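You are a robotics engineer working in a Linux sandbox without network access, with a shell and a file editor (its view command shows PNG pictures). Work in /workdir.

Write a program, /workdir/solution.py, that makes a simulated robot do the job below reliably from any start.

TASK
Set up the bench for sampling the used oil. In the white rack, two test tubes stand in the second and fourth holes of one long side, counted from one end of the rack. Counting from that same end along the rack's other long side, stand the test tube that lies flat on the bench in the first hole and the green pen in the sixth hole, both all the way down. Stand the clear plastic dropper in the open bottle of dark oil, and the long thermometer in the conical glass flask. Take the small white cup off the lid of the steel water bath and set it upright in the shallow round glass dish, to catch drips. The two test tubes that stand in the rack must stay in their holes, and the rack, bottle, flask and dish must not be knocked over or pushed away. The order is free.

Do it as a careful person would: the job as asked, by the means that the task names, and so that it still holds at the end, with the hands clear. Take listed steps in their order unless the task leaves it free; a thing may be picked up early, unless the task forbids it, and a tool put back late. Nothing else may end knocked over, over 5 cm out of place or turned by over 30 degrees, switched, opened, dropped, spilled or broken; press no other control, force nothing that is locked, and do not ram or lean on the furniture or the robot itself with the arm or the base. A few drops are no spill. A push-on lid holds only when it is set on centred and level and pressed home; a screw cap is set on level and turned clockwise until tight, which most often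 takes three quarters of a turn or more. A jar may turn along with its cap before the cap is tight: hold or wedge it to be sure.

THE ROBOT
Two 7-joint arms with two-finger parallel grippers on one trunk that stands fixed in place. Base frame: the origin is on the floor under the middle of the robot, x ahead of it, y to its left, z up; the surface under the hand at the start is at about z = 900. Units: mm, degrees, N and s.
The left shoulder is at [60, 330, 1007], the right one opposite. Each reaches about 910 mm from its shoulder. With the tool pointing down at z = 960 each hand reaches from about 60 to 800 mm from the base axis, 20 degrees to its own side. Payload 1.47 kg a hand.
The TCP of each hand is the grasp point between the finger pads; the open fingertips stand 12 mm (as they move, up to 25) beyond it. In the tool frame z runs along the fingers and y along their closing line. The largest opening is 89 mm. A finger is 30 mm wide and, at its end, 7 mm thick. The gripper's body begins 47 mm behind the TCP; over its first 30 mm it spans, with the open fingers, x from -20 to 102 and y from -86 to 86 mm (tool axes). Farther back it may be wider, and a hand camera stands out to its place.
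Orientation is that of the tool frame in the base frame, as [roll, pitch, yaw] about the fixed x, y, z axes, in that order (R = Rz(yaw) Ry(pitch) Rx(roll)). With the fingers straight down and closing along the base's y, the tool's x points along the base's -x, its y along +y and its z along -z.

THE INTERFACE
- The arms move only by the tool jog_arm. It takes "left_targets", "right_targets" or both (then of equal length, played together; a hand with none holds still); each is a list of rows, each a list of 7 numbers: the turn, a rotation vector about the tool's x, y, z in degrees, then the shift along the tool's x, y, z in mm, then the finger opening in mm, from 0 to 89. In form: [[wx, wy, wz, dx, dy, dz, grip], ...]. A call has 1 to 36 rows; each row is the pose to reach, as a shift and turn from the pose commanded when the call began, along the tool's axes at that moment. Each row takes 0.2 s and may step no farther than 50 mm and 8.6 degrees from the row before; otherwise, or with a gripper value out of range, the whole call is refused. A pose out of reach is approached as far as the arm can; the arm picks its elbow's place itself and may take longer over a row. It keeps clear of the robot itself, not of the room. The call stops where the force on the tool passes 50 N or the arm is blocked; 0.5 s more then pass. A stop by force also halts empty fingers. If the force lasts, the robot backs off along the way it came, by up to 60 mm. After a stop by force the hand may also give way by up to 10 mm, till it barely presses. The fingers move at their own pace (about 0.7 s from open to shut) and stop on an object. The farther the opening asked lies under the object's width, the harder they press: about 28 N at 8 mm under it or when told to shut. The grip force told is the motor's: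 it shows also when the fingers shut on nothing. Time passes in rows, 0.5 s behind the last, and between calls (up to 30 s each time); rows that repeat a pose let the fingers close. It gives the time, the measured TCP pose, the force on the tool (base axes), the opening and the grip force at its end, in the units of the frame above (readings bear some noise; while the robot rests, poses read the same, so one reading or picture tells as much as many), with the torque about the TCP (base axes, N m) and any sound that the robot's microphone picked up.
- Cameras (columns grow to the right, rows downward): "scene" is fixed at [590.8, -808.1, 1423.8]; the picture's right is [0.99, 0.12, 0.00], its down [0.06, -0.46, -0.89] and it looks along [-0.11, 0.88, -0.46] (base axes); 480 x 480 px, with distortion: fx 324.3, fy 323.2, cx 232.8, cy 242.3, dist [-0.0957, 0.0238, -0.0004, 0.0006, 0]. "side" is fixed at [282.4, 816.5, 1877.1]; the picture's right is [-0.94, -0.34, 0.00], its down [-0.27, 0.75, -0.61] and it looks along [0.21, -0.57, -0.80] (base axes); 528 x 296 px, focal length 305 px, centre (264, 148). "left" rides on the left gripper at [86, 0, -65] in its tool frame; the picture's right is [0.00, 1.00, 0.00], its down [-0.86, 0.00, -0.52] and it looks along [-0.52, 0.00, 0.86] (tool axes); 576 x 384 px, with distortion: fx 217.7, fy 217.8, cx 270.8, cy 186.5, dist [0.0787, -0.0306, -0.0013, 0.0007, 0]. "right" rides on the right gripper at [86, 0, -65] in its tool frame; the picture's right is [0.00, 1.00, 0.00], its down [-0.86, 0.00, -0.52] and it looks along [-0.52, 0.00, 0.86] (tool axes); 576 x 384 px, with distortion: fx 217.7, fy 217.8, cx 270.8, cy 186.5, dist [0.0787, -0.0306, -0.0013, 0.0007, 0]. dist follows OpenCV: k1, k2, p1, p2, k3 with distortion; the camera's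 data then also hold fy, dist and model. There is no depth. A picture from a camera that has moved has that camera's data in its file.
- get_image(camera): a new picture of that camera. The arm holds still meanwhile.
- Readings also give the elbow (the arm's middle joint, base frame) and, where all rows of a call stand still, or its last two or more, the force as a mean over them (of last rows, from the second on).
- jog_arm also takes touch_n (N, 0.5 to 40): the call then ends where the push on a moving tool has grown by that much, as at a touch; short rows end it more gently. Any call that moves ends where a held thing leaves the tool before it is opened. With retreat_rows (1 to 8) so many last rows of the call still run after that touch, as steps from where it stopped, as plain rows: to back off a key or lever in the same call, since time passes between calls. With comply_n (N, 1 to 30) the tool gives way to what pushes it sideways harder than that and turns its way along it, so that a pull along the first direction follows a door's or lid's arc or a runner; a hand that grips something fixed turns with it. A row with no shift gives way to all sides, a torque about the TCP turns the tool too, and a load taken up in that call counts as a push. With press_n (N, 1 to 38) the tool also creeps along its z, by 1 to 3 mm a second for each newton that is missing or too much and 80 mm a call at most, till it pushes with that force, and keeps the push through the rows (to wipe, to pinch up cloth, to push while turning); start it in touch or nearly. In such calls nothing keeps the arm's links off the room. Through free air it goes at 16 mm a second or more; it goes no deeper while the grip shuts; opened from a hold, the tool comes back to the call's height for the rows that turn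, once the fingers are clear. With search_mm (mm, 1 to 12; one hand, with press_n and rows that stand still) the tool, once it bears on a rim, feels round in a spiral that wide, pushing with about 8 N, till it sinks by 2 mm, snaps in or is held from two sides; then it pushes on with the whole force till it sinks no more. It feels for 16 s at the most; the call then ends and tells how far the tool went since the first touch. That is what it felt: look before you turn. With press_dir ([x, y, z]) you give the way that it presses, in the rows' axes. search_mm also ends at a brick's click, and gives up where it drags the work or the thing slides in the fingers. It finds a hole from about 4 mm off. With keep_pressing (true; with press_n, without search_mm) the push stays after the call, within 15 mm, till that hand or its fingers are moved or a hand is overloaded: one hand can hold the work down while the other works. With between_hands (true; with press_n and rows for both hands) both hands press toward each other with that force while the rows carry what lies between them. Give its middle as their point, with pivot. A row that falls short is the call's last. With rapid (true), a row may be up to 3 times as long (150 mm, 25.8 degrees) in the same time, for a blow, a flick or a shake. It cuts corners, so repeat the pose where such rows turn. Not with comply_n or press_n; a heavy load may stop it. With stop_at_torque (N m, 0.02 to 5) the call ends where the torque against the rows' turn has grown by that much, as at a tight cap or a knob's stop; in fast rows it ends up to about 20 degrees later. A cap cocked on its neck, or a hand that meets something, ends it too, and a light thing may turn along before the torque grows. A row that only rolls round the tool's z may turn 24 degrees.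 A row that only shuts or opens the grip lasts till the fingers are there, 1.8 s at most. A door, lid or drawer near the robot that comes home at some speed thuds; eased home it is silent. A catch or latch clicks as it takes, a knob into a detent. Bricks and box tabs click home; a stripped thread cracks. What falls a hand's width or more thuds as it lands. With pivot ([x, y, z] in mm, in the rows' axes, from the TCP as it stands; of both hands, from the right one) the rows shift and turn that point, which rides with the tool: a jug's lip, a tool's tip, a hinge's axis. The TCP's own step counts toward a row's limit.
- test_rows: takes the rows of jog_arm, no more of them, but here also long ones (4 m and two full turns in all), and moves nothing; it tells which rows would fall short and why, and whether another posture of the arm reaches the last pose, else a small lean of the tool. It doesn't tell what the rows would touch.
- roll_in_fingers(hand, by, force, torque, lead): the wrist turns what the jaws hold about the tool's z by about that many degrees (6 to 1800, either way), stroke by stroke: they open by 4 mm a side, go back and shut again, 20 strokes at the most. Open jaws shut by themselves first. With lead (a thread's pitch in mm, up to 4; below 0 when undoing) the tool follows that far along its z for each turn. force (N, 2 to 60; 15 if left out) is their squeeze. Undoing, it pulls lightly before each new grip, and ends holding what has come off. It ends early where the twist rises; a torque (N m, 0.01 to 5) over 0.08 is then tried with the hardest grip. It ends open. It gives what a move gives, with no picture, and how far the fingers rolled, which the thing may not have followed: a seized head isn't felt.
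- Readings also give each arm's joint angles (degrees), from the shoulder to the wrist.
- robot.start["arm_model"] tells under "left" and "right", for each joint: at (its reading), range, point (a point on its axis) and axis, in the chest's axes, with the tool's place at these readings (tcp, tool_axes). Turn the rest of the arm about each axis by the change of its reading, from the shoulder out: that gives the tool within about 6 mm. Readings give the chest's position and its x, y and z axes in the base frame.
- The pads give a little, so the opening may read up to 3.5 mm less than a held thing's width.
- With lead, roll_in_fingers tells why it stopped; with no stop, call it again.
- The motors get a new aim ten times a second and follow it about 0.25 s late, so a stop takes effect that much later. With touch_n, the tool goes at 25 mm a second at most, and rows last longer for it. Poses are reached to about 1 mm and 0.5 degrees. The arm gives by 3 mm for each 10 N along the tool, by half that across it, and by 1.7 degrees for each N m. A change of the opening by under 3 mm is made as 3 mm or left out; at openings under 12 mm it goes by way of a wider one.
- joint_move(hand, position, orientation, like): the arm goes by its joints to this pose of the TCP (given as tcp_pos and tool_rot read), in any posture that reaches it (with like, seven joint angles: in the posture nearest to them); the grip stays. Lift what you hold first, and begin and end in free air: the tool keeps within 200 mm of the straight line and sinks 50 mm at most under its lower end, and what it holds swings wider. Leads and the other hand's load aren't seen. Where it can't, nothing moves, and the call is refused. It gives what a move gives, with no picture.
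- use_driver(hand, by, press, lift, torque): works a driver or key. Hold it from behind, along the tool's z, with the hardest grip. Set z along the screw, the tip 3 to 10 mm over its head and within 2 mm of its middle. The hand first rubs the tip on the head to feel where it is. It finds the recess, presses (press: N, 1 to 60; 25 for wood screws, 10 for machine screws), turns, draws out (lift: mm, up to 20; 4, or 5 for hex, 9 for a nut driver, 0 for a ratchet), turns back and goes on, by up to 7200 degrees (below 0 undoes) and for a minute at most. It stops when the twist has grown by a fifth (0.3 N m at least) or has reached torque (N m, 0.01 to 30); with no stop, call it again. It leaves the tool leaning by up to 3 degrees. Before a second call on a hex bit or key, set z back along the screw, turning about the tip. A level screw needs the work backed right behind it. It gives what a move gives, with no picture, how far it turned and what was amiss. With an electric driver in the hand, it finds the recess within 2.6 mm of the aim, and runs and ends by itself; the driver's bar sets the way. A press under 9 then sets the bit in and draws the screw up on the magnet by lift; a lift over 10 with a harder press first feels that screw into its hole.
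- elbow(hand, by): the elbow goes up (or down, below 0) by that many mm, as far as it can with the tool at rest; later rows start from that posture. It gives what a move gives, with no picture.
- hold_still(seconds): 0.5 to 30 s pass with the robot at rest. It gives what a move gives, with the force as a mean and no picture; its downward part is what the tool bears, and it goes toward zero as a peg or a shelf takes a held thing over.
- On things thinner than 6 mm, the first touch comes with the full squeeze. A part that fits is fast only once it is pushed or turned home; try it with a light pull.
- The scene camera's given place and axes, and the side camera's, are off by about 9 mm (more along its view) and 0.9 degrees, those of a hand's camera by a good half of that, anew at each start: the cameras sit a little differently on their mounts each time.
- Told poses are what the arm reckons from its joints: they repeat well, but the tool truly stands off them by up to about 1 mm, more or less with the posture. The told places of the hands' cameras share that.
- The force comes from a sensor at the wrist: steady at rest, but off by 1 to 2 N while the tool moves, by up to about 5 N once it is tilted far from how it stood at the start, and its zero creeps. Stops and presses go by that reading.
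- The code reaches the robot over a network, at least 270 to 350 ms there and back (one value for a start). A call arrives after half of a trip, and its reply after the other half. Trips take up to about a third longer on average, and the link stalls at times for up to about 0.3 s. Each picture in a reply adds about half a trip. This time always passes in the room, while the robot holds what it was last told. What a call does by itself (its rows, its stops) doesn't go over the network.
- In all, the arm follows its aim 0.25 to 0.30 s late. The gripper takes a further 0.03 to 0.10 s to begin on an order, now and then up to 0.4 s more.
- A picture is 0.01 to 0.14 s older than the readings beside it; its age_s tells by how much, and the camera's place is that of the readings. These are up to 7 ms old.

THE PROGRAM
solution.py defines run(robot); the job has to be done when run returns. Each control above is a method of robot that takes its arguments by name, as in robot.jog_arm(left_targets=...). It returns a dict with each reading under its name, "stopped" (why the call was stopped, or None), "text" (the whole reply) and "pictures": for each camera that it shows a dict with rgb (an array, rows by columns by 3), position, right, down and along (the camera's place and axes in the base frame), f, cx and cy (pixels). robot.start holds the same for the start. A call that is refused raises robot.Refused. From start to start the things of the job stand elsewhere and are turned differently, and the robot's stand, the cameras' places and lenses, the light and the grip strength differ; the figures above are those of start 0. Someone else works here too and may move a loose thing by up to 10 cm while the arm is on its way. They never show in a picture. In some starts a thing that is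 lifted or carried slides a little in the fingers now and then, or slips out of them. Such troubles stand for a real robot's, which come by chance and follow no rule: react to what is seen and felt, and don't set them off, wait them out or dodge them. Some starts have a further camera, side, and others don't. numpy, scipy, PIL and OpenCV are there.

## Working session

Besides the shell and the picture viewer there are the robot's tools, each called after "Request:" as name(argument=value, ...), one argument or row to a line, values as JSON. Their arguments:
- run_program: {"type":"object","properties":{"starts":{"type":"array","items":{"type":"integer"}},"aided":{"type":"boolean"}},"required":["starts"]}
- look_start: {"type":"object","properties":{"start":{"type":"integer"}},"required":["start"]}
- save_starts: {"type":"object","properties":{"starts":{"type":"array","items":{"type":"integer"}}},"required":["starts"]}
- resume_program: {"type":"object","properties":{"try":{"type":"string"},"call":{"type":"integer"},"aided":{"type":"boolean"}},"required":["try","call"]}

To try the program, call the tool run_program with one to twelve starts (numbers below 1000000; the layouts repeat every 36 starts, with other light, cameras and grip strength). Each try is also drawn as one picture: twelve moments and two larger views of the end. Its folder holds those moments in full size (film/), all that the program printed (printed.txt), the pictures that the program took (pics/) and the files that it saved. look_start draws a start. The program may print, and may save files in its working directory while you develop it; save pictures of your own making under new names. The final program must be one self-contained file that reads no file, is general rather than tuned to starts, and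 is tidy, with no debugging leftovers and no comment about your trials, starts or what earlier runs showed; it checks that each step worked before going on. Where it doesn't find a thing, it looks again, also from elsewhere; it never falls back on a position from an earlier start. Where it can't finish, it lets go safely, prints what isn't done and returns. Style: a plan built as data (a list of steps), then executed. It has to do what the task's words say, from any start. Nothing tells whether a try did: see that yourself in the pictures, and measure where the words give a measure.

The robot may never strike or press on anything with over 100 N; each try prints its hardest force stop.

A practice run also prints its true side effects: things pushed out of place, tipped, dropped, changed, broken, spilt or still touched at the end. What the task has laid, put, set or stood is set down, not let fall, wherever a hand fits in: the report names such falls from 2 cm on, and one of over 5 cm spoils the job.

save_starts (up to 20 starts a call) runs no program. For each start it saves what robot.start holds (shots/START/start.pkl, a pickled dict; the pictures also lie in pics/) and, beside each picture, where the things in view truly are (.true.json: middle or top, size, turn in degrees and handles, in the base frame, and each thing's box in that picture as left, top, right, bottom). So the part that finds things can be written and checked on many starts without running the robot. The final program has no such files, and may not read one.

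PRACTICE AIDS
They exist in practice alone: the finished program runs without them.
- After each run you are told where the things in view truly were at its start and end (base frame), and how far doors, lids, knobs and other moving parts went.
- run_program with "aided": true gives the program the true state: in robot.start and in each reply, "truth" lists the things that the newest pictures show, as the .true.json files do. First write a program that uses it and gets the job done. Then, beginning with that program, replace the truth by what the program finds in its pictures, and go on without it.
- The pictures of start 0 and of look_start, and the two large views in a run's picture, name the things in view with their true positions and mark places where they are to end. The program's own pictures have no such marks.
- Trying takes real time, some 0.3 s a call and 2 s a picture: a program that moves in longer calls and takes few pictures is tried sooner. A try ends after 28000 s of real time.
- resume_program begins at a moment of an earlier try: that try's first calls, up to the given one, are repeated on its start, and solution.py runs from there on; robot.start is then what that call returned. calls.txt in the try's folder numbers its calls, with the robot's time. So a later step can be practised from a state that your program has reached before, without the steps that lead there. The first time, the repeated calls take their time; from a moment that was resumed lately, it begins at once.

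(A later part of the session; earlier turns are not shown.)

```bash
cd /workdir; cat parts/p5_things.py parts/p6_ways.py
```

```text
# ---------------------------------------------------------------- the furniture and the things

# The fixed furniture, in the frame of the bench (x away from its front edge, y to the left), which is found at each start.
BENCH_EDGE = 319.0
BATH = ((455, 297, 900), (920, 720, 1187))
FURNITURE_BOXES = {
    'bench': [((BENCH_EDGE - 9, -760, 780), (1300, 1600, 900))],
    'bath': [BATH],
    'centrifuge': [((575, -690, 900), (900, -395, 1082))],
    'others': [((690, 330, 1187), (890, 510, 1370)),
               ((900, -800, 1430), (1300, 1600, 1520)), ((1100, -800, 900), (1300, 1600, 1450)),
               ((310, 770, 900), (570, 945, 1005)), ((630, 775, 900), (900, 960, 1700)),
               ((310, 1080, 900), (1200, 1600, 1700))],
}
FURNITURE_RODS = (
    ((547, 653, 1187), (547, 652, 1214), 5), ((547, 652, 1214), (547, 641, 1223), 5), ((547, 641, 1223), (547, 502, 1223), 5),
    ((547, 502, 1223), (547, 498, 1187), 6),
    ((556, 752, 1288), (600, 754, 1288), 16), ((604, 754, 1280), (608, 754, 1560), 17),
    ((604, 760, 1275), (625, 830, 1160), 22), ((603, 758, 1102), (680, 840, 1110), 12),
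    ((608, 754, 1410), (600, 1200, 1480), 25),
    ((705, 453, 1307), (655, 361, 1302), 14), ((655, 361, 1302), (700, 340, 1187), 16),
    ((740, 330, 1310), (860, 190, 1050), 25), ((860, 190, 1050), (960, 100, 1050), 25),
    ((960, 100, 1050), (1060, 20, 1250), 25),
)
LID_Z = 1187.0


def on_lid(point):
    return point[2] > LID_Z - 20


def furniture(bench):
    """The furniture's solids by name, for the bench's frame."""
    solids = {name: [Box(bench, *box) for box in boxes] for name, boxes in FURNITURE_BOXES.items()}
    solids['others'] += [Capsule(*apply(bench, [a, b]), radius) for a, b, radius in FURNITURE_RODS]
    return solids


@dataclass(frozen=True)
class RodKind:
    length: float
    radius: float       # where it is gripped
    height: float       # of its axis, as it lies
    grips: tuple        # places to grip, measured from the end that goes down; the best first
    pitches: tuple      # how far the hand may lean toward the upper end as it grips
    back: float         # how far the hand draws back after letting go


RODS = {
    'test tube': RodKind(150.0, 8.0, 8.2, (122, 110), (0, 15, 30, -12, 45, 58), 45.0),
    'pen': RodKind(142.0, 6.0, 5.0, (114, 104), (0, 12, 25, -10, 45, 58), 45.0),
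    'dropper': RodKind(155.0, 6.5, 6.5, (137,), (0, 12, 25, -10, 45), 55.0),
    'thermometer': RodKind(300.0, 5.5, 5.4, (195, 175, 220, 255), (0, 12, -10, 24), 100.0),
}


@dataclass(frozen=True)
class VesselKind:
    rim_z: float
    rim_radius: float
    floor_z: float
    outline: tuple      # (radius, top) of the columns that hold it


VESSELS = {
    'bottle': VesselKind(1033.0, 15.0, 903.5, ((32, 1010), (19, 1033))),
    'flask': VesselKind(1045.0, 17.0, 903.5, ((43, 940), (34, 975), (24, 1005), (19, 1045))),
    'dish': VesselKind(914.0, 43.5, 904.5, ((44, 914),)),
}
CUP_HEIGHT, CUP_RADIUS = 21.0, 15.0
TUBE_TOP = 1054.0
RACK_FLOOR = 904.0

GOAL_HOLE = {'test tube': 1, 'pen': 6}
MOUTH_STEP = {'rack': 6.0, 'bottle': 9.0, 'flask': 9.0}  # about the play that a rod has in each mouth
SEARCH_ORDER = ('pen', 'thermometer', 'dropper', 'test tube')  # the plainest first


@dataclass
class Rod:
    """A rod's place: the end that goes down, and the direction from there to the other end."""
    foot: np.ndarray
    axis: np.ndarray

    def at(self, distance):
        return self.foot + np.multiply.outer(distance, self.axis)

    def moved(self, frame):
        return Rod(apply(frame, self.foot), frame[:3, :3] @ self.axis)

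    def reversed(self, length):
        return Rod(self.at(length), -self.axis)

    def turned(self, grip, degrees):
        """A held rod, turned about the fingers' closing line where it is gripped."""
        axis = turn([0, 1, 0], degrees) @ self.axis
        return Rod(self.at(grip) - grip * axis, axis)


def rod_spheres(name, rod):
    return beads(rod.foot, rod.at(RODS[name].length), RODS[name].radius + 3, spacing=1.5)


@dataclass
class Rack:
    """The rack's frame at the level of its holes, and which of them hold the standing tubes."""
    frame: np.ndarray
    side: int

    def hole(self, number, with_tubes):
        return apply(self.frame, [30.0 * (number - 3.5), 16.0 * self.side * (1 if with_tubes else -1), 0])


def middle_of(name, place):
    if name in RODS:
        return place.at(RODS[name].length / 2)
    return place.frame[:3, 3] if name == 'rack' else place


class Bench:
    """What is known of the bench and of where the things on it are."""

    def __init__(self, frame):
        self.reframe(frame)
        self.places = {}            # where each thing is
        self.stood = {}             # what has been put into what
        self.lost = {}              # about where a thing that is missing was last
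        self.found_again = set()    # things that a second search found where they were thought to be
        self.unseen = [self.tall_things()]

    def reframe(self, frame):
        self.frame, self.furniture = frame, furniture(frame)

    def local(self, points):
        return apply(np.linalg.inv(self.frame), points)

    def tall_things(self):
        """The room that standing things may take up while their places are not known."""
        return Box(self.frame, (BENCH_EDGE + 90, -480, 880), (1000, 300, TUBE_TOP))

    def mouth(self, name, into):
        """The middle of the opening that a thing goes into, and the level of the floor under it."""
        if into == 'rack':
            return self.places['rack'].hole(GOAL_HOLE[name], False), RACK_FLOOR
        return np.r_[self.places[into][:2], VESSELS[into].rim_z], VESSELS[into].floor_z

    def solids(self, without=()):
        named = dict(self.furniture, unseen=self.unseen)
        for name, place in self.places.items():
            if name in RODS:
                named[name] = [Capsule(place.foot, place.at(RODS[name].length), RODS[name].radius + 1)]
            elif name in VESSELS:
                named[name] = [Column(place, radius, top) for radius, top in VESSELS[name].outline]
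            elif name == 'cup':
                named[name] = [Capsule(place - 10 * UP, place - 9 * UP, CUP_RADIUS + 2)]
            else:
                half = np.array([*RACK_SIZE, 0]) / 2
                named[name] = [Box(place.frame, -half - 74 * UP, half + 2 * UP)]
                named['standing tubes'] = [Column(place.hole(k, True), 13.0, TUBE_TOP) for k in (2, 4)]
        for name, into in self.stood.items():
            if name in RODS and into in self.places:
                mouth, floor = self.mouth(name, into)
                top = floor + RODS[name].length
                named[name] = [Column(mouth, {'rack': 14.0, 'bottle': 22.0, 'flask': 80.0}[into], top + 2)]
        return [solid for name, solids in named.items() if name not in without for solid in solids]

    def screens(self, names):
        """What a camera cannot see through: the apparatus, and those of the named things that have been found."""
        things = self.solids([n for n in (*self.furniture, *self.places, *self.stood, 'unseen', 'standing tubes') if n not in names])
        return self.furniture['bath'] + self.furniture['centrifuge'] + things

    def screens_for(self, name):
        """What may hide a thing or be taken for it; for a rod, that includes the edge of the bench."""
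        edge = [Box(self.frame, (-900, -1500, 890), (BENCH_EDGE + 1, 1500, 912))] if name in RODS else []
        return edge + self.screens([n for n in ('rack', 'bottle', 'dish', 'pen', 'thermometer', 'dropper') if n != name])
# ---------------------------------------------------------------- ways for the hand: (cost, corners, details)

TIP = fingertip(20.0)
FINGER_HALF_WIDTH = 15.0
TIP_ROOM = 0.8
HOVER = 165.0
CARRY_Z = 1082.0  # the lowest part of a carried thing stays above this, over all that stands on the bench


def clear_ways(ways, solids, opening, least, ample=25.0, load=None):
    """The ways on which the hand keeps clear of the solids, with a tight pass added to their cost."""
    spheres = hand_spheres(opening) if load is None else np.concatenate([hand_spheres(opening), load])
    kept = []
    for cost, corners, *rest in ways:
        if gap(placed(np.array(corners), spheres), solids).min() > least:
            room = gap(placed(np.array(along(corners, 12.0)), spheres), solids).min()
            if room > least:
                kept.append((cost + 0.8 * max(ample - room, 0.0), corners, *rest))
    return kept


@dataclass(frozen=True)
class Grasp:
    """How a lying rod is taken: where, leaning how far toward its upper end and to its side, and the camera's side."""
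    grip: float
    pitch: float = 0.0
    camera_at_foot: bool = False
    roll: float = 0.0

    def opening(self, name):
        return 2 * RODS[name].radius + (12.0 if self.roll else 20.0)

    def tool(self, rod, opening):
        """The pose at which the fingers, at this opening, stand astride the rod just clear of the bench."""
        flat = unit(rod.axis * [1, 1, 0])
        c, s = np.cos(np.radians(self.pitch)), np.sin(np.radians(self.pitch))
        z, x = -c * UP - s * flat, c * flat - s * UP
        rotation = turn(flat, self.roll) @ tool_axes(-x if self.camera_at_foot else x, z)
        down = turn(flat, self.roll) @ -UP
        tips = rod.at(self.grip)
        lowest = tips[2] - abs(rotation[2, 0]) * FINGER_HALF_WIDTH - abs(rotation[2, 1]) * (opening / 2 + 6)
        return pose(rotation, tips + down * (BENCH_Z + TIP_ROOM - lowest) / down[2] - TIP * rotation[:, 2])

    def held(self, name, rod):
        """The rod in the tool frame, once gripped."""
        return rod.moved(np.linalg.inv(self.tool(rod, 2 * RODS[name].radius + 4)))


def lying(name, middle, direction):
    kind, axis = RODS[name], heading(float(direction))
    return Rod(np.r_[middle[:2], BENCH_Z + kind.height] - axis * kind.length / 2, axis)


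def standing_grasps(name):
    """Grasps from which a rod can be stood up, with their costs, the cheapest first."""
    kind = RODS[name]
    grasps = [(2.0 * k + abs(pitch) / 4 + (pitch < 0) * 3, Grasp(grip, pitch, pitch > 35))
              for k, grip in enumerate(kind.grips) for pitch in kind.pitches]
    if name == 'thermometer':
        grasps += [(6.0 + k, Grasp(grip, 0, True)) for k, grip in enumerate(kind.grips[2:])]
    return sorted(grasps, key=lambda g: g[0])


def shifting_grasps(name):
    """Grasps that serve to lay a rod down elsewhere."""
    kind = RODS[name]
    parts = (0.85, 0.72, 0.5, 0.35) if name == 'dropper' else (0.5, 0.3, 0.7, 0.16, 0.84)
    pitches = (0, 15, -15) if name == 'thermometer' else (0, 20, -20, 42, -42)
    rolls = {'test tube': (0, 10, -10), 'pen': (0, 6, -6), 'dropper': (0, 7, -7), 'thermometer': (0, 6, -6)}[name]
    grasps = [(3.0 * k ** 0.5 + abs(pitch) / 4 + abs(roll), Grasp(part * kind.length, pitch, side, roll))
              for k, part in enumerate(parts) for pitch in pitches for roll in rolls for side in (False, True)]
    return sorted(grasps, key=lambda g: g[0])


def release_opening(name):
    return 2 * RODS[name].radius + (30.0 if name == 'thermometer' else 11.0)


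def grasp_ways(bench, hand, name, rod, grasp):
    """Ways down to a lying rod."""
    opening = grasp.opening(name)
    tool = grasp.tool(rod, opening)
    solids = bench.solids((name, 'bench'))
    if (gap(placed(tool[None], BODY_SPHERES), bench.furniture['bench']) < 8
            or gap(placed(tool[None], hand_spheres(opening)), solids) < 3):
        return []
    inward = unit((SHOULDER[hand] - tool[:3, 3]) * [1, 1, 0])
    low = shifted(tool, 30 * UP)
    ways = [(cost, [shifted(tool, rise * UP + pull * inward), low, tool], grasp)
            for cost, rise, pull in ((0, HOVER, 0), (2, HOVER, 45), (3, HOVER - 45, 0), (5, HOVER - 45, 60), (8, HOVER, 110))]
    load = rod_spheres(name, grasp.held(name, rod))
    ways = [way for way in ways if gap(placed(np.array(along(way[1][:2])), load), solids).min() > 0]
    return clear_ways(ways, solids, opening, 3.0, 15.0)


def free_spots(bench, name):
    """Places to lay a rod down, well on the bench and clear of all else, with their costs, the cheapest first."""
    kind, solids = RODS[name], bench.solids((name, 'bench'))
    now, yaw = bench.places.get(name), bearing(bench.frame[:3, 0])
    spots = [lying(name, apply(bench.frame, [x, y, 0]), yaw + direction)
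             for x, y, direction in product(range(360, 661, 50), range(-420, 421, 60), range(0, 360, 30))]
    lines = np.array([spot.at(np.linspace(0, kind.length, 9)) for spot in spots])
    room = gap(np.concatenate([lines, np.full(lines.shape[:2] + (1,), kind.radius)], 2), solids)
    inland = bench.local(lines)[..., 0].min(1) - BENCH_EDGE
    cost = 0.1 * np.maximum(70 - room, 0) + 0.15 * np.maximum(90 - inland, 0)
    if now is not None:
        cost += np.linalg.norm(lines[:, 4] - now.at(kind.length / 2), axis=1) / 70
    return [(cost[i], spots[i]) for i in np.argsort(cost) if room[i] > 22 and inland[i] > 35]


def upright(held, azimuth, lean=0.0):
    """The tool's rotation that stands a held rod up, the fingers toward the azimuth, and the rod's direction."""
    ahead = heading(float(azimuth))
    axis = UP * np.cos(np.radians(lean)) - ahead * np.sin(np.radians(lean))
    ahead = unit(ahead - axis * (ahead @ axis))
    fingers = unit(UP - held.axis * held.axis[2])
    return tool_axes(axis, ahead) @ tool_axes(held.axis, fingers).T, axis


def insertion(bench, name, into, held, azimuth, lean):
    """The tool's poses above the mouth, as far down as rod and rim allow, and drawn back; and the fall left."""
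    mouth, floor = bench.mouth(name, into)
    rotation, axis = upright(held, azimuth, lean)
    above, down = (pose(rotation, mouth + axis * (z - mouth[2]) / axis[2] - rotation @ held.foot)
                   for z in (CARRY_Z, floor))
    corners = apply(down, [[x, 0, TIP] for x in (-FINGER_HALF_WIDTH, FINGER_HALF_WIDTH)])
    fall = max(mouth[2] + 3.0 - corners[:, 2].min(), 0.0)
    down = shifted(down, fall * axis)
    away = unit(heading(float(azimuth)) * [1, 1, 0] + UP * min(rotation[2, 2], 0.0))
    return above, down, shifted(down, -RODS[name].back * away), fall


def insertion_ways(bench, hand, name, into, held):
    mouth = bench.mouth(name, into)[0]
    straight = bearing(mouth - SHOULDER[hand])
    ways = []
    for lean in (0.0, 10.0) if into == 'flask' else (0.0,):
        for off in (*range(-108, -40, 12), *range(-42, 43, 6), *range(48, 109, 12)):
            above, down, back, fall = insertion(bench, name, into, held, straight + off, lean)
            if fall < 12:
                corners = [above, down, back, shifted(back, 60 * UP)]
                ways.append((abs(off) / 25 + lean / 2 + fall / 2, corners, (straight + off, lean)))
    load, solids = rod_spheres(name, held), bench.solids((name,))
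    ways = [way for way in ways if gap(placed(way[1][1][None], BODY_SPHERES), solids) > 4
            and gap(placed(way[1][0][None], load), solids) > 10]
    return clear_ways(ways, bench.solids((name, into)), release_opening(name), 1.0, 20.0)


CUP_OPENING = 44.0
CUP_TILTS = (0, 15, 30, -15, 45, -30, 58)
STRETCHED_TILTS = (62, 64, 66, 67, 68)  # for a cup at the end of the reach: the pads take only its lip, and come in on a slant


def cup_in_hand(tilt):
    """The middle of the cup's rim, in the tool frame."""
    return np.array([-10.0, 0.0, TIP - 3.0] if tilt in STRETCHED_TILTS else [0.0, 0.0, TIP - 10.0])


def cup_grasp(rim, azimuth, tilt, height=0.0):
    """The tool's pose with the pads at the cup's rim or that high above, the fingers leaning by tilt toward the azimuth."""
    c, s, ahead = np.cos(np.radians(tilt)), np.sin(np.radians(tilt)), heading(float(azimuth))
    rotation = tool_axes(c * ahead + s * UP, s * ahead - c * UP)
    return pose(rotation, rim + height * (UP - 0.4 * ahead * (tilt in STRETCHED_TILTS)) - rotation @ cup_in_hand(tilt))


def cup_ways(bench, rim, tilt, floor):
    """Ways down to the cup's place and back, for one tilt of the fingers; floor names what it stands on."""
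    ways, stretched = [], tilt in STRETCHED_TILTS
    for azimuth in range(0, 360, 3 if stretched else 15):
        grasp, lifted = cup_grasp(rim, azimuth, tilt), cup_grasp(rim, azimuth, tilt, 48.0)
        away = shifted(lifted, max(CARRY_Z - rim[2] - 20, 20) * UP - 30 * grasp[:3, 2])
        ways.append((abs(tilt) / 8 + 1.5 * max(tilt - 60, 0), [away, lifted, grasp], (azimuth, tilt)))
    ground = bench.solids([n for n in (*bench.places, *bench.furniture, 'standing tubes') if n not in floor])
    ground = [s for s in ground if not isinstance(s, Column)]
    ways = [w for w in ways if gap(placed(w[1][2][None], hand_spheres(CUP_OPENING)), ground) > 0]
    least = -2.5 if stretched and on_lid(rim) else 3.0
    return clear_ways(ways, bench.solids(('cup', *floor)), CUP_OPENING, least, 15.0)


def view_pose(mount, target, distance, azimuth, lean, aside=0.0):
    """The tool's pose for a look at the target toward the azimuth, leaning that far from straight down.

    The target shows a little above the picture's middle, and so many degrees to the side of it."""
    sight = heading(float(azimuth)) * np.sin(np.radians(lean)) - UP * np.cos(np.radians(lean))
    right = heading(azimuth - 90.0)
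    axes = np.stack([right, np.cross(sight, right), sight], 1) @ turn([1, 0, 0], -6.0) @ turn([0, 1, 0], aside)
    return pose(axes, target - distance * sight) @ np.linalg.inv(mount.matrix())


def view_ways(bench, mount, hand, target, distance, opening=89.0, load=None, unlike=(), without=(), least_lean=0):
    """Poses for a look at the target, as steep and as near as may be, and not from where the eyes in unlike were."""
    solids = bench.solids()
    screens = bench.solids(without)
    straight = bearing(target - SHOULDER[hand])
    ways = []
    for farther, lean, off, aside in product((0, 50, 120), (0, 15, 30, 45, 58), range(-150, 181, 30),
                                             (0,) if load is None else (-22, 22)):
        tool = view_pose(mount, target, distance + farther, straight + off, lean, aside)
        eye = apply(tool, mount.matrix()[:3, 3])
        cost = farther / 9 + ((lean - least_lean) / 12) ** 2 + abs(off) / 45 + max(least_lean - lean, 0)
        cost += sum(max(0.0, 28 - 0.2 * np.linalg.norm(eye - other)) for other in unlike)
        ways.append((cost, [tool], eye))
    spheres = hand_spheres(opening) if load is None else np.concatenate([hand_spheres(opening), load])
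    room = gap(placed(np.array([way[1][0] for way in ways]), spheres), solids)
    lines = np.linspace(target, [way[2] for way in ways], 14)[2:].swapaxes(0, 1)
    hidden = gap(np.concatenate([lines, np.full(lines.shape[:2] + (1,), 8.0)], 2), screens) < 0
    return [(cost + 0.4 * max(45 - r, 0), *rest) for (cost, *rest), r, h in zip(ways, room, hidden) if r > 22 and not h]


def survey_points(bench):
    """Points all over the free bench, at the level of what lies there and at that of the rims."""
    points = apply(bench.frame, list(product(range(335, 990, 45), range(-540, 640, 45), (905, 1041))))
    room = gap(np.c_[points, np.zeros(len(points))][:, None], bench.screens(()))
    reach = np.min([np.linalg.norm(points - shoulder, axis=1) for shoulder in SHOULDER.values()], 0)
    behind = (bench.local(points)[:, :2] > [900, 300]).all(1)
    return points[(room > 25) & (reach < 950) & ~behind]


def coverage(view, points, screens):
    return view.worth(points, 3.0) * view.sees(points) * ~view.screened(points, screens)


def survey_ways(bench, view, points):
    """Poses from which a hand's camera, like that of this view, could look over the bench, with what each covers."""
    yaw, solids, screens = bearing(bench.frame[:3, 0]), bench.solids(), bench.screens(())
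    tools = np.array([view_pose(view.mount, apply(bench.frame, [x, y, BENCH_Z]), distance, yaw + azimuth, lean)
                      for x, y in product(range(380, 981, 150), range(-380, 521, 150))
                      for distance, lean in ((330, 0), (390, 0), (360, 25), (440, 25), (500, 45))
                      for azimuth in range(0, 360, 45)])
    wrists = tools[:, :3, 3] - 250 * tools[:, :3, 2]
    usable = (np.linalg.norm(wrists - SHOULDER[view.hand], axis=1) < 700) & (gap(placed(tools, hand_spheres(89.0)), solids) > 35)
    imagined = copy(view)
    ways = []
    for imagined.tool in tools[usable]:
        ways.append((imagined.tool, coverage(imagined, points, screens)))
    return ways
```

```bash
cd /workdir; cat parts/p7_arms.py parts/p81_bench.py parts/p82_rings.py parts/p83_rods.py
```

```text
# ---------------------------------------------------------------- the robot

LONGEST_HOP = np.array([24, 22, 24, 22, 24, 22, 40])


class Setback(Exception):
    """Something did not go as planned; the step may be tried again."""


class Dropped(Setback):
    """What the hand held has left it."""


class Missing(Setback):
    """A thing is nowhere to be seen."""


class Arms:
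    """The robot's calls, in terms of poses and postures."""

    def __init__(self, robot):
        self.robot, self.readings = robot, robot.start
        self.opening = {hand: 89.0 for hand in HANDS}
        self.load = {hand: None for hand in HANDS}
        self.rng = np.random.default_rng(0)
        pictures = robot.start['pictures']
        self.mounts = {hand: Mount(np.linalg.inv(self.tool(hand)) @ picture_pose(pictures[hand])) for hand in HANDS}
        self.start_views = [self.view(camera, picture) for camera, picture in pictures.items()]

    def tool(self, hand):
        rotation = Rotation.from_euler('xyz', self.readings[hand + '_tool_rot'], degrees=True)
        return pose(rotation.as_matrix(), self.readings[hand + '_tcp_pos'])

    def joints(self, hand):
        return np.array(self.readings[hand + '_joint angles'], float)

    def width(self, hand):
        return self.readings[hand + '_gripper_width']

    def spheres(self, hand, joints=None):
        """The whole arm, as it stands or in another posture."""
        links, tools = arm_spheres(hand, (self.joints(hand) if joints is None else joints)[None])
        parts = [hand_spheres(self.opening[hand])] + ([] if self.load[hand] is None else [self.load[hand]])
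        return np.concatenate([links[0], placed(tools, np.concatenate(parts))[0]])

    def view(self, camera, picture):
        if camera not in HANDS:
            return View(picture)
        return View(picture, camera, self.tool(camera), self.mounts[camera], self.width(camera), self.load[camera])

    def look(self, camera):
        return self.view(camera, self.robot.get_image(camera=camera)['pictures'][camera])

    def call(self, control, **arguments):
        """Gives why the call was stopped, or None."""
        self.readings = getattr(self.robot, control)(**arguments)
        return self.readings['stopped']

    def jog(self, hand, tools, openings=None, **options):
        """Plays the poses as rows; gives why it was stopped, or None."""
        openings = [self.opening[hand]] * len(tools) if openings is None else openings
        for first in range(0, len(tools), 36):
            inverse = np.linalg.inv(self.tool(hand))
            rows = [[*Rotation.from_matrix(step[:3, :3]).as_rotvec(degrees=True), *step[:3, 3], opening]
                    for step, opening in zip(inverse @ np.array(tools[first:first + 36]), openings[first:])]
            stopped = self.call('jog_arm', **{hand + '_targets': np.array(rows, float).tolist()}, **options)
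            self.opening[hand] = rows[-1][6]
            if stopped:
                return stopped
        return None

    def glide(self, hand, corners, mm=25.0, opening=None):
        """Straight ways through free air."""
        if opening is not None:
            self.opening[hand] = opening
        self.expect_no_stop(hand, self.jog(hand, along([self.tool(hand), *corners], mm)[1:]))
        if pose_gap(self.tool(hand), corners[-1])[0] > 6:
            raise Setback('the arm fell short')

    def feel(self, hand, goal, force=3.0):
        """Goes slowly toward the goal until something is touched; tells whether it was."""
        stopped = self.jog(hand, between(self.tool(hand), goal, 3.0), touch_n=force)
        if stopped and 'as much as was asked' not in stopped:
            self.expect_no_stop(hand, stopped)
        return bool(stopped)

    def grip(self, hand, opening):
        self.jog(hand, [self.tool(hand)], [opening])
        return self.width(hand)

    def expect_no_stop(self, hand, stopped):
        if stopped:
            raise (Setback if 'force' in stopped or self.load[hand] is None else Dropped)(stopped)

    def travel(self, hand, space, goal, wary_of):
        """Goes to a posture by the joints, round all that is known to be in the way; tells whether it got there."""
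        for _ in range(3):
            if sweep(goal - self.joints(hand)) < 8:
                return True
            route = space.route(self.joints(hand), goal, self.rng, wary_of) or space.route(self.joints(hand), goal, self.rng)
            if route is None:
                break
            if all(self.hop(hand, q) for a, b in zip([self.joints(hand)] + route, route) for q in hops(a, b)):
                return True
        return False

    def hop(self, hand, goal):
        """One short move by the joints; tells whether the arm came to about that posture."""
        tool = link_frames(hand, goal)[7]
        with warnings.catch_warnings():
            warnings.simplefilter('ignore')
            angles = Rotation.from_matrix(tool[:3, :3]).as_euler('xyz', degrees=True)
        try:
            self.expect_no_stop(hand, self.call('joint_move', hand=hand, position=tool[:3, 3].tolist(),
                                                orientation=angles.tolist(), like=goal.tolist()))
        except self.robot.Refused:
            now = self.joints(hand)
            return np.abs(goal - now).max() > 12 and self.hop(hand, (now + goal) / 2) and self.hop(hand, goal)
        elbows = link_frames(hand, np.array([self.joints(hand), goal]))[:, 3, :3, 3]
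        return np.linalg.norm(elbows[0] - elbows[1]) < 30 and np.abs(self.joints(hand) - goal)[3:].max() < 25


def hops(a, b):
    """Postures from a (left out) to b, so near each other that joint_move keeps to them."""
    return np.linspace(a, b, 2 + int((np.abs(b - a) / LONGEST_HOP).max()))[1:]
# ---------------------------------------------------------------- finding the bench

# Dark lines of the furniture (bench frame): from, to, and the way to the brighter ground beside them.
FOOT_LINES = (((480, 297, 906), (880, 297, 906), (0, -16, 0)), ((620, -410, 904), (860, -410, 904), (0, 16, 0)))
LANDMARKS = (*FOOT_LINES, ((340, -756, 896), (560, -756, 896), (0, 10, 0)),
             ((335, 885, 930), (540, 830, 930), (0, -90, 0)), ((587, -565, 1066), (587, -500, 1066), (16, 0, 0)),
             *(((355, y, 300), (355, y, 800), (-25, side, 0)) for y in (520, -705) for side in (-45, 45)))
BATH_EDGES = (((460, 300, 912), (900, 300, 912)), ((455, 297, 1180), (900, 297, 1180)), ((458, 300, 912), (458, 300, 1180)),
              ((898, 299, 912), (898, 299, 1180)), ((455, 297, 1180), (455, 720, 1180)), ((455, 722, 1180), (655, 722, 1180)))


def furniture_line(frames, start, end):
    points = placed(frames, np.linspace([*start, 0], [*end, 0], 16))[..., :3]
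    return points, unit(points[:, -1:] - points[:, :1])


def line_contrast(view, frames, start, end, beside):
    """How much darker than its side a line of the furniture shows, for each of the bench's frames (n, 4, 4)."""
    points, tangents = furniture_line(frames, start, end)
    across = unit(np.cross(tangents, view.eye - points))
    across *= np.sign(across @ frames[0, :3, :3] @ beside)[..., None] * np.linalg.norm(beside)
    dark, bright = view.project(points), view.project(points + across)
    contrast = np.clip(view.read('light', bright) - view.read('light', dark), -0.25, 0.4)
    hidden = start[2] < 800 and apply(np.linalg.inv(frames[0]), view.eye)[0] > BENCH_EDGE - 20
    return (contrast * view.read('clear', dark) * view.read('clear', bright)).mean(1) * (not hidden)


def edge_evidence(view, points, tangents):
    """How clearly a picture has edges at these points and along these directions, from -1 to 1."""
    pixels = view.project(points)
    run = unit(view.project(points + tangents) - pixels)
    slope = view.read('slope', pixels)
    across, lengthwise = slope[..., 0] * run[..., 1] - slope[..., 1] * run[..., 0], (slope * run).sum(-1)
    return (np.abs(across) - np.abs(lengthwise)) / (np.linalg.norm(slope, axis=-1) + 0.015) * view.read('clear', pixels)


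def front_edge(views):
    """The turn and the distance of the longest straight step from dark to bright at the bench's level."""
    patch = Patch((300, 0, BENCH_Z), (1300, 1700), 5.0)
    di = dj = 0.0
    for view in views:
        light, cover = patch.lay(view, 'light')
        a, b = slopes(blur(light, 1.5))
        worth = cv2.erode(cover, np.ones((7, 7))) / (np.hypot(a, b) + 0.06) * (1.0 if view.hand else 0.3)
        di, dj = di + a * worth, dj + b * worth
    flat, best = patch.points[..., :2].reshape(-1, 2), (-np.inf, 0, 0)
    for yaw in np.arange(-70.0, 70.1, 0.25):
        inward, lengthwise = heading(yaw)[:2], heading(yaw + 90)[:2]
        votes = (di * inward[0] + dj * inward[1] - np.abs(di * lengthwise[0] + dj * lengthwise[1])).ravel()
        sums = np.histogram(flat @ inward, 140, (0, 700), weights=votes)[0]
        where, height = summit(ndimage.gaussian_filter1d(sums, 1.0))
        best = max(best, (height, yaw, 5 * where + 2.5))
    return best[1:]


def find_bench(views, earlier=None):
    """The bench's frame: its front edge gives the turn and the distance, the landmarks the place along it.

    With an earlier finding, it is only refined."""
    yaw, distance = front_edge(views)
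    rotation = turn(UP, yaw)
    if earlier is None:
        shifts = np.arange(-700.0, 700.0, 4.0)
    else:
        shifts = (apply(earlier, [600, 0, 0]) @ rotation)[1] + np.arange(-30.0, 30.0, 2.0)
    frames = np.array([pose(rotation, rotation @ [distance - BENCH_EDGE, y, 0]) for y in shifts])
    votes = sum(line_contrast(view, frames, *line) for view in views if view.hand for line in LANDMARKS)
    if earlier is None:
        edges = sum(edge_evidence(view, *furniture_line(frames, *edge)).mean(1) for view in views for edge in BATH_EDGES)
        votes += 0.4 * ndimage.gaussian_filter1d(edges, 4.0)
    return frames[ndimage.gaussian_filter1d(votes, 1.5).argmax()]
# ---------------------------------------------------------------- finding round things by their rims

@dataclass(frozen=True)
class Ring:
    z: float
    radius: float
    beside: float       # how far to each side of the line the ground is sampled
    contrast: float     # by how much the line is typically darker than that


RINGS = {
    'bottle': (Ring(1015.0, 18.0, 5.0, 0.35),),
    'flask': (Ring(1041.0, 16.7, 2.6, 0.07), Ring(1043.0, 18.0, 5.5, 0.07)),
    'dish': (Ring(912.0, 42.5, 4.5, 0.05),),
    'cup on the lid': (Ring(1207.0, 13.5, 3.0, -0.12),),
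    'cup': (Ring(923.0, 13.5, 3.0, -0.06),),
    'standing tube': (Ring(1053.0, 8.3, 2.4, 0.07),),
}


def ridge(middle, one, other, contrast):
    """From -1 to 1: how clearly the middle is lower than both of its sides (higher, if contrast is below 0)."""
    step = np.abs((one - other) / contrast)
    return np.tanh(((one + other) / 2 - middle) / contrast - np.maximum(0.25 * step, 0.6 * step - 0.7))


def ring_map(patch, view, ring, screens=()):
    """How much each place of the patch looks like the middle of the ring, and how much the view counts there."""
    light, cover = patch.lay(view, 'light', screens)
    light = blur(light, max(0.6, 0.2 * ring.beside / patch.step))
    worth = cover * view.worth(patch.points, min(0.9 * ring.beside + 0.8, 4.5))
    ahead = patch.ahead
    outward = circle(24)[0]
    lines = [ridge(light, ahead(light, ring.beside * out), ahead(light, -ring.beside * out), ring.contrast)
             for out in outward[:12]]
    score = weight = 0.0
    for k, out in enumerate(outward):
        line = np.maximum(lines[k % 12], -0.4) - 0.7 * np.maximum(lines[(k + 6) % 12], 0)
        score, weight = score + ahead(line * worth, ring.radius * out), weight + ahead(worth, ring.radius * out)
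    return score / 24, weight / 24


def fused(maps, step):
    """The weighted mean of several views' scores, which may disagree about a place by a few mm."""
    slack = cv2.getStructuringElement(cv2.MORPH_ELLIPSE, (2 * int(4 / step) + 1,) * 2)
    total = sum((0.75 * cv2.dilate(score, slack) + 0.25 * score) * weight for score, weight in maps)
    return total / (sum(weight ** 2 for _, weight in maps) + 0.15)


def search_ring(views, name, centre, size, yaw=0.0, screens=(), allowed=None):
    """The likeliest middle of a thing's rim within a patch about the centre, and its score."""
    step, found = 1.0 if np.max(size) < 320 else 2.0, []
    for ring in RINGS[name]:
        border = ring.radius + ring.beside + 2 * step
        patch = Patch(np.r_[centre[:2], ring.z], np.add(size, 2 * border), step, yaw)
        score = fused([ring_map(patch, view, ring, screens) for view in views], step)
        if allowed is not None:
            score = np.where(allowed(patch.points), score, -1)
        found.append(patch.highest(score, border))
    return max(found, key=lambda f: f[1])


def find_standing_tubes(views, frame):
    """The rack with its holes counted from the end by the standing tubes, and by how much that reading leads."""
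    rims = [search_ring(views, 'standing tube', hole, 22) for hole in apply(frame, HOLES)]
    readings = []
    for end, side in product((1, -1), (1, -1)):
        pair = [rims[6 * (side > 0) + (k - 1 if end > 0 else 6 - k)] for k in (2, 4)]
        rack = Rack(frame @ pose(np.diag([end, end, 1]), 0), side * end)
        readings.append((pair[0][1] + pair[1][1], rack))
    readings.sort(key=lambda reading: -reading[0])
    return readings[0][1], readings[0][0] - readings[1][0]
# ---------------------------------------------------------------- finding rods

@dataclass(frozen=True)
class Stroke:
    """A line in a rod's look: a 'band' on its axis, its two 'sides', a 'ring' round it, or a 'cap' over an end."""
    shape: str
    span: tuple         # from and to, in mm from the foot
    radius: float
    beside: float       # how far to each side of the line the ground is sampled
    layer: str
    contrast: float     # by how much the line is typically lower than that, in this layer
    weight: float       # below 0: the line must not be there
    wide: bool = False  # whether it serves to look for the rod over a wide area


LOOKS = {
    'test tube': (Stroke('sides', (12, 143), 7.3, 3.0, 'light', 0.03, 3, True),
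                  Stroke('band', (12, 143), 2.0, 7.6, 'light', -0.035, 3, True),
                  Stroke('ring', (149.0, 149.0), 8.0, 3.5, 'light', 0.09, 4),
                  Stroke('ring', (149.0, 149.0), 20.0, 3.5, 'light', 0.09, -4),
                  Stroke('cap', (9, 2), 7.0, 3.0, 'light', 0.04, 0.7),
                  Stroke('ring', (1.0, 1.0), 8.0, 3.5, 'light', 0.12, -2),
                  Stroke('band', (-18, -4), 2.0, 7.6, 'light', -0.035, -1),
                  Stroke('band', (156, 170), 2.0, 7.6, 'light', -0.035, -1)),
    'dropper': (Stroke('band', (30, 148), 1.0, 10.0, 'green', -0.016, 4, True),
                Stroke('band', (6, 32), 0.5, 5.0, 'light', 0.04, 1),
                Stroke('band', (45, 105), 2.8, 7.0, 'light', 0.04, 1.5),
                Stroke('sides', (117, 145), 5.3, 3.5, 'light', 0.04, 2),
                Stroke('cap', (148, 154), 5.0, 3.5, 'light', 0.05, 1),
                Stroke('band', (-18, -3), 0.5, 5.0, 'light', 0.05, -0.7),
                Stroke('band', (160, 176), 1.0, 10.0, 'green', -0.016, -1)),
    'pen': (Stroke('band', (55, 130), 2.0, 9.0, 'green', -0.25, 3, True),
            Stroke('band', (21, 51), 2.5, 8.0, 'light', 0.9, 2),
            Stroke('band', (22, 48), 1.0, 9.0, 'green', -0.2, -1),
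            Stroke('band', (-4, 14), 0.0, 9.0, 'light', 0.9, -1),
            Stroke('band', (138, 152), 0.0, 9.0, 'green', -0.25, -1)),
    'thermometer': (Stroke('sides', (25, 268), 4.5, 3.0, 'light', 0.08, 4, True),
                    Stroke('band', (25, 268), 0.0, 8.0, 'warm', -0.05, 1, True),
                    Stroke('band', (4, 14), 1.0, 8.0, 'green', 0.15, 2),
                    Stroke('band', (275, 284), 3.0, 11.0, 'warm', -0.35, 2)),
}
PIECE = 5  # so many neighbouring points of a stroke are averaged against the picture's grain


@lru_cache(maxsize=None)
def probes(stroke):
    """A stroke's points: how far along the rod, and their offsets and directions as (across, toward the eye, lengthwise).

    The first half of them lie on one side of the rod, the second half on the other."""
    start, end = stroke.span
    along_rod = np.full(PIECE, start)
    if stroke.shape == 'ring':
        angles = np.linspace(-64.0, 64.0, PIECE)
        outward, tangents = heading(angles), heading(angles + 90)
    elif stroke.shape == 'cap':
        angles = np.linspace(20.0, 84.0, PIECE)
        outward, tangents = (heading(a)[:, [0, 2, 1]] * [1, 1, np.sign(end - start)] for a in (angles, angles + 90))
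    else:
        along_rod = np.linspace(start, end, PIECE * (1 + int((end - start) / 24)))
        outward, tangents = heading(0.0 * along_rod), np.tile(UP, (len(along_rod), 1))
    return np.tile(along_rod, 2), *(np.concatenate([v, v * [-1, 1, 1]]) for v in (stroke.radius * outward, tangents))


def likeness(view, strokes, feet, axes, hidden=None):
    """For rod poses (n, 3): how much the view shows these strokes there, and how much of them it covers."""
    total = cover = 0.0
    for stroke in strokes:
        along_rod, offsets, tangents = probes(stroke)
        points = feet[:, None] + along_rod[:, None] * axes[:, None]
        sight = unit(view.eye - points)
        across = unit(np.cross(axes[:, None], sight))
        lengthwise = np.cross(sight, across) if stroke.shape == 'cap' else axes[:, None]
        basis = (across, np.cross(across, axes[:, None]), lengthwise)
        middle = points + sum(offsets[:, k, None] * basis[k] for k in range(3))
        aside = stroke.beside * unit(np.cross(sum(tangents[:, k, None] * basis[k] for k in range(3)), sight))
        ground = points if stroke.shape == 'band' else middle
        pixels = view.project(np.stack([middle, ground + aside, ground - aside]))
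        seen = (view.read('clear', pixels) > 0.99).all(0) & (True if hidden is None else ~hidden(points))
        pieces = (len(feet), 2, -1, PIECE)
        values = (view.read(stroke.layer, pixels) * seen).reshape(3, *pieces).mean(-1)
        share = seen.reshape(pieces).mean(-1)
        halves = (np.maximum(ridge(*values / (share + 1e-6), stroke.contrast), -0.5) * share).mean(2)
        value = 0.5 * (halves.min(1) + halves.mean(1))
        total = total + stroke.weight * (value if stroke.weight > 0 else np.maximum(value, 0))
        cover = cover + max(stroke.weight, 0) * seen.mean(1)
    whole = sum(max(stroke.weight, 0) for stroke in strokes)
    return total / whole, cover / whole


def fit_lying(view, name, rod, screens, rough=False):
    """Refines a lying rod's place, known to a few mm or only roughly: the rod, its likeness and its cover."""
    half = RODS[name].length / 2
    middle, direction = rod.at(half), bearing(rod.axis)
    marks = np.arange(-3 * half - 20, 3 * half + 20, 4.0)
    screened = view.screened(rod.at(half + marks), screens)

    def hidden(points):
        return np.interp((points - rod.at(half)) @ rod.axis, marks, screened) > 0.5

    look, body = LOOKS[name], [stroke for stroke in LOOKS[name] if stroke.wide]
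    sliding, fine, tilt = np.arange(-0.7 * half, 0.7 * half, 1.5), np.arange(-1.0, 1.1, 0.5), 75 / half
    if rough:
        stages = [(body, [0], np.arange(-6.0, 6.1, 1.5), tilt * np.arange(-4.5, 4.6, 1.5)), (body, sliding[::4], [0], [0]),
                  (body, [0], 2 * fine, 2 * tilt * fine), (look, sliding, [0], [0]), (look, 2 * fine, 2 * fine, [0])]
    else:
        stages = [(look, np.arange(-12.0, 12.1), np.arange(-5.0, 5.1), 3 * tilt * fine)]
    stages += [(look, [0], fine, 1.2 * tilt * fine), (look, fine, fine, [0])]
    for strokes, *steps in stages:
        ahead, aside, turned = np.array(list(product(*steps)), float).T
        middles = middle + ahead[:, None] * heading(direction) + aside[:, None] * heading(direction + 90)
        axes = heading(direction + turned)
        score, cover = likeness(view, strokes, middles - half * axes, axes, hidden)
        best = np.argmax(score / (cover + 0.3) - (2e-4 if rough else 2e-3) * (np.abs(ahead) + np.abs(aside) + np.abs(turned)))
        middle, direction = middles[best], direction + turned[best]
    return lying(name, middle, direction), float(score[best]), float(cover[best])


def weigh_rod(views, name, rod, screens):
    """What the best views make of a rod that may lie either way round: the rod, its score and its lead."""
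    points = rod.at(np.linspace(0, RODS[name].length, 9))
    worths = [view.worth(points, 4.0).mean() * (view.sees(points) & ~view.screened(points, screens)).mean() ** 2
              for view in views]
    order = [k for k in np.argsort(worths)[::-1][:5] if worths[k] > max(0.5 * max(worths), 0.1)]
    readings = [(0.0, rod)]
    for way in (rod, rod.reversed(RODS[name].length)) if order else ():
        fits = [fit_lying(views[k], name, way, screens, True) for k in order]
        weights = [worths[k] ** 2 for k in order]
        score = np.dot(weights, [fit[1] for fit in fits]) / (np.dot(weights, [fit[2] for fit in fits]) + 0.1)
        readings.append((float(score), fits[np.argmax([w * fit[1] for w, fit in zip(weights, fits)])][0]))
    readings.sort(key=lambda reading: -reading[0])
    return readings[0][1], readings[0][0], readings[0][0] - readings[min(1, len(order))][0]


def line_maps(patch, view, strokes, directions, screens, allowed):
    """For each direction, how much each place looks like a piece of the rod; and how much the view counts there."""
    cover = patch.lay(view, 'light', screens)[1] * allowed
    worth = np.float32(cv2.erode(cover, np.ones((5, 5))) * view.worth(patch.points, 3.6))
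    maps = np.zeros((len(directions), *patch.shape), np.float32)
    x, y, width, height = cv2.boundingRect(np.uint8(worth > 0.2))
    window = np.s_[y:y + height, x:x + width]
    for stroke in strokes if min(width, height) > 10 else ():
        image = patch.lay(view, stroke.layer)[0][window]
        image = blur(image, 0.7) if stroke.shape == 'band' else image
        for k, direction in enumerate(directions):
            smooth, aside = patch.mean_along(image, 24.0 * heading(direction)), heading(direction + 90)
            line = np.maximum(ridge(smooth, patch.ahead(smooth, stroke.beside * aside),
                                    patch.ahead(smooth, -stroke.beside * aside), 0.6 * stroke.contrast), -0.1)
            if stroke.shape == 'sides':
                line = cv2.dilate(line, cv2.getStructuringElement(cv2.MORPH_CROSS, (3, 3)))
                line = np.minimum(patch.ahead(line, stroke.radius * aside), patch.ahead(line, -stroke.radius * aside))
            maps[k][window] += line * worth[window] / len(strokes)
    for k, direction in enumerate(directions if min(width, height) > 10 else ()):
        maps[k][window] = cv2.dilate(patch.mean_along(maps[k][window], 60.0 * heading(direction)), np.ones((3, 3)))
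    return maps, worth


def search_rod(views, name, centre, size, yaw, screens, allowed):
    """The likeliest lying rod within a patch about the centre: the rod, its score, and the lead of that way round."""
    kind, strokes = RODS[name], [stroke for stroke in LOOKS[name] if stroke.wide]
    patch = Patch(np.r_[centre[:2], BENCH_Z + kind.height], size, 2.0, yaw)
    directions, free = np.arange(0.0, 180.0, 5.0), np.float32(allowed(patch.points))
    total, weight = np.zeros((len(directions), *patch.shape), np.float32), 0.15
    for view in views:
        maps, worth = line_maps(patch, view, strokes, directions, screens, free)
        total += maps * worth
        weight = weight + worth ** 2
    length = strokes[0].span[1] - strokes[0].span[0]
    score = np.array([patch.mean_along(m / weight, (length - 40) * heading(d)) for m, d in zip(total, directions)])
    best, found = score.max(0) * free, []
    for _ in range(4):
        i, j = np.unravel_index(best.argmax(), best.shape)
        rod = lying(name, patch.at((i, j)), directions[score[:, i, j].argmax()])
        best[Capsule(rod.foot, rod.at(kind.length), 16.0).distance(patch.points) < 0] = -1
        rod, value, lead = weigh_rod(views, name, rod, screens)
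        room_for_it = min(allowed(rod.at(np.linspace(0, kind.length, 12))).mean() / 0.7, 1.0)
        found.append((rod, value * room_for_it, lead))
    return max(found, key=lambda f: f[1])


def standing_likeness(view, name, into, mouth, floor):
    """How much the view shows the rod standing in this mouth, whichever way it leans."""
    play = {'rack': (4.0, 5.0), 'bottle': (9.0, 24.0), 'flask': (10.0, 34.0)}[into]  # at the mouth and at the floor
    ways = np.concatenate([share * circle(count)[0] for share, count in ((0, 1), (0.35, 10), (0.7, 20), (1.0, 32))])
    shifts = np.array([[x, y, 0] for x in (-2.5, 0, 2.5) for y in (-2.5, 0, 2.5)])
    feet = (np.r_[mouth[:2], floor] - play[1] * ways + shifts[:, None]).reshape(-1, 3)
    axes = np.tile(unit(sum(play) * ways + (mouth[2] - floor) * UP), (len(shifts), 1))
    score, cover = likeness(view, LOOKS[name], feet, axes, lambda points: points[..., 2] < mouth[2] + 2)
    return float((score / (cover + 0.1)).max())
```

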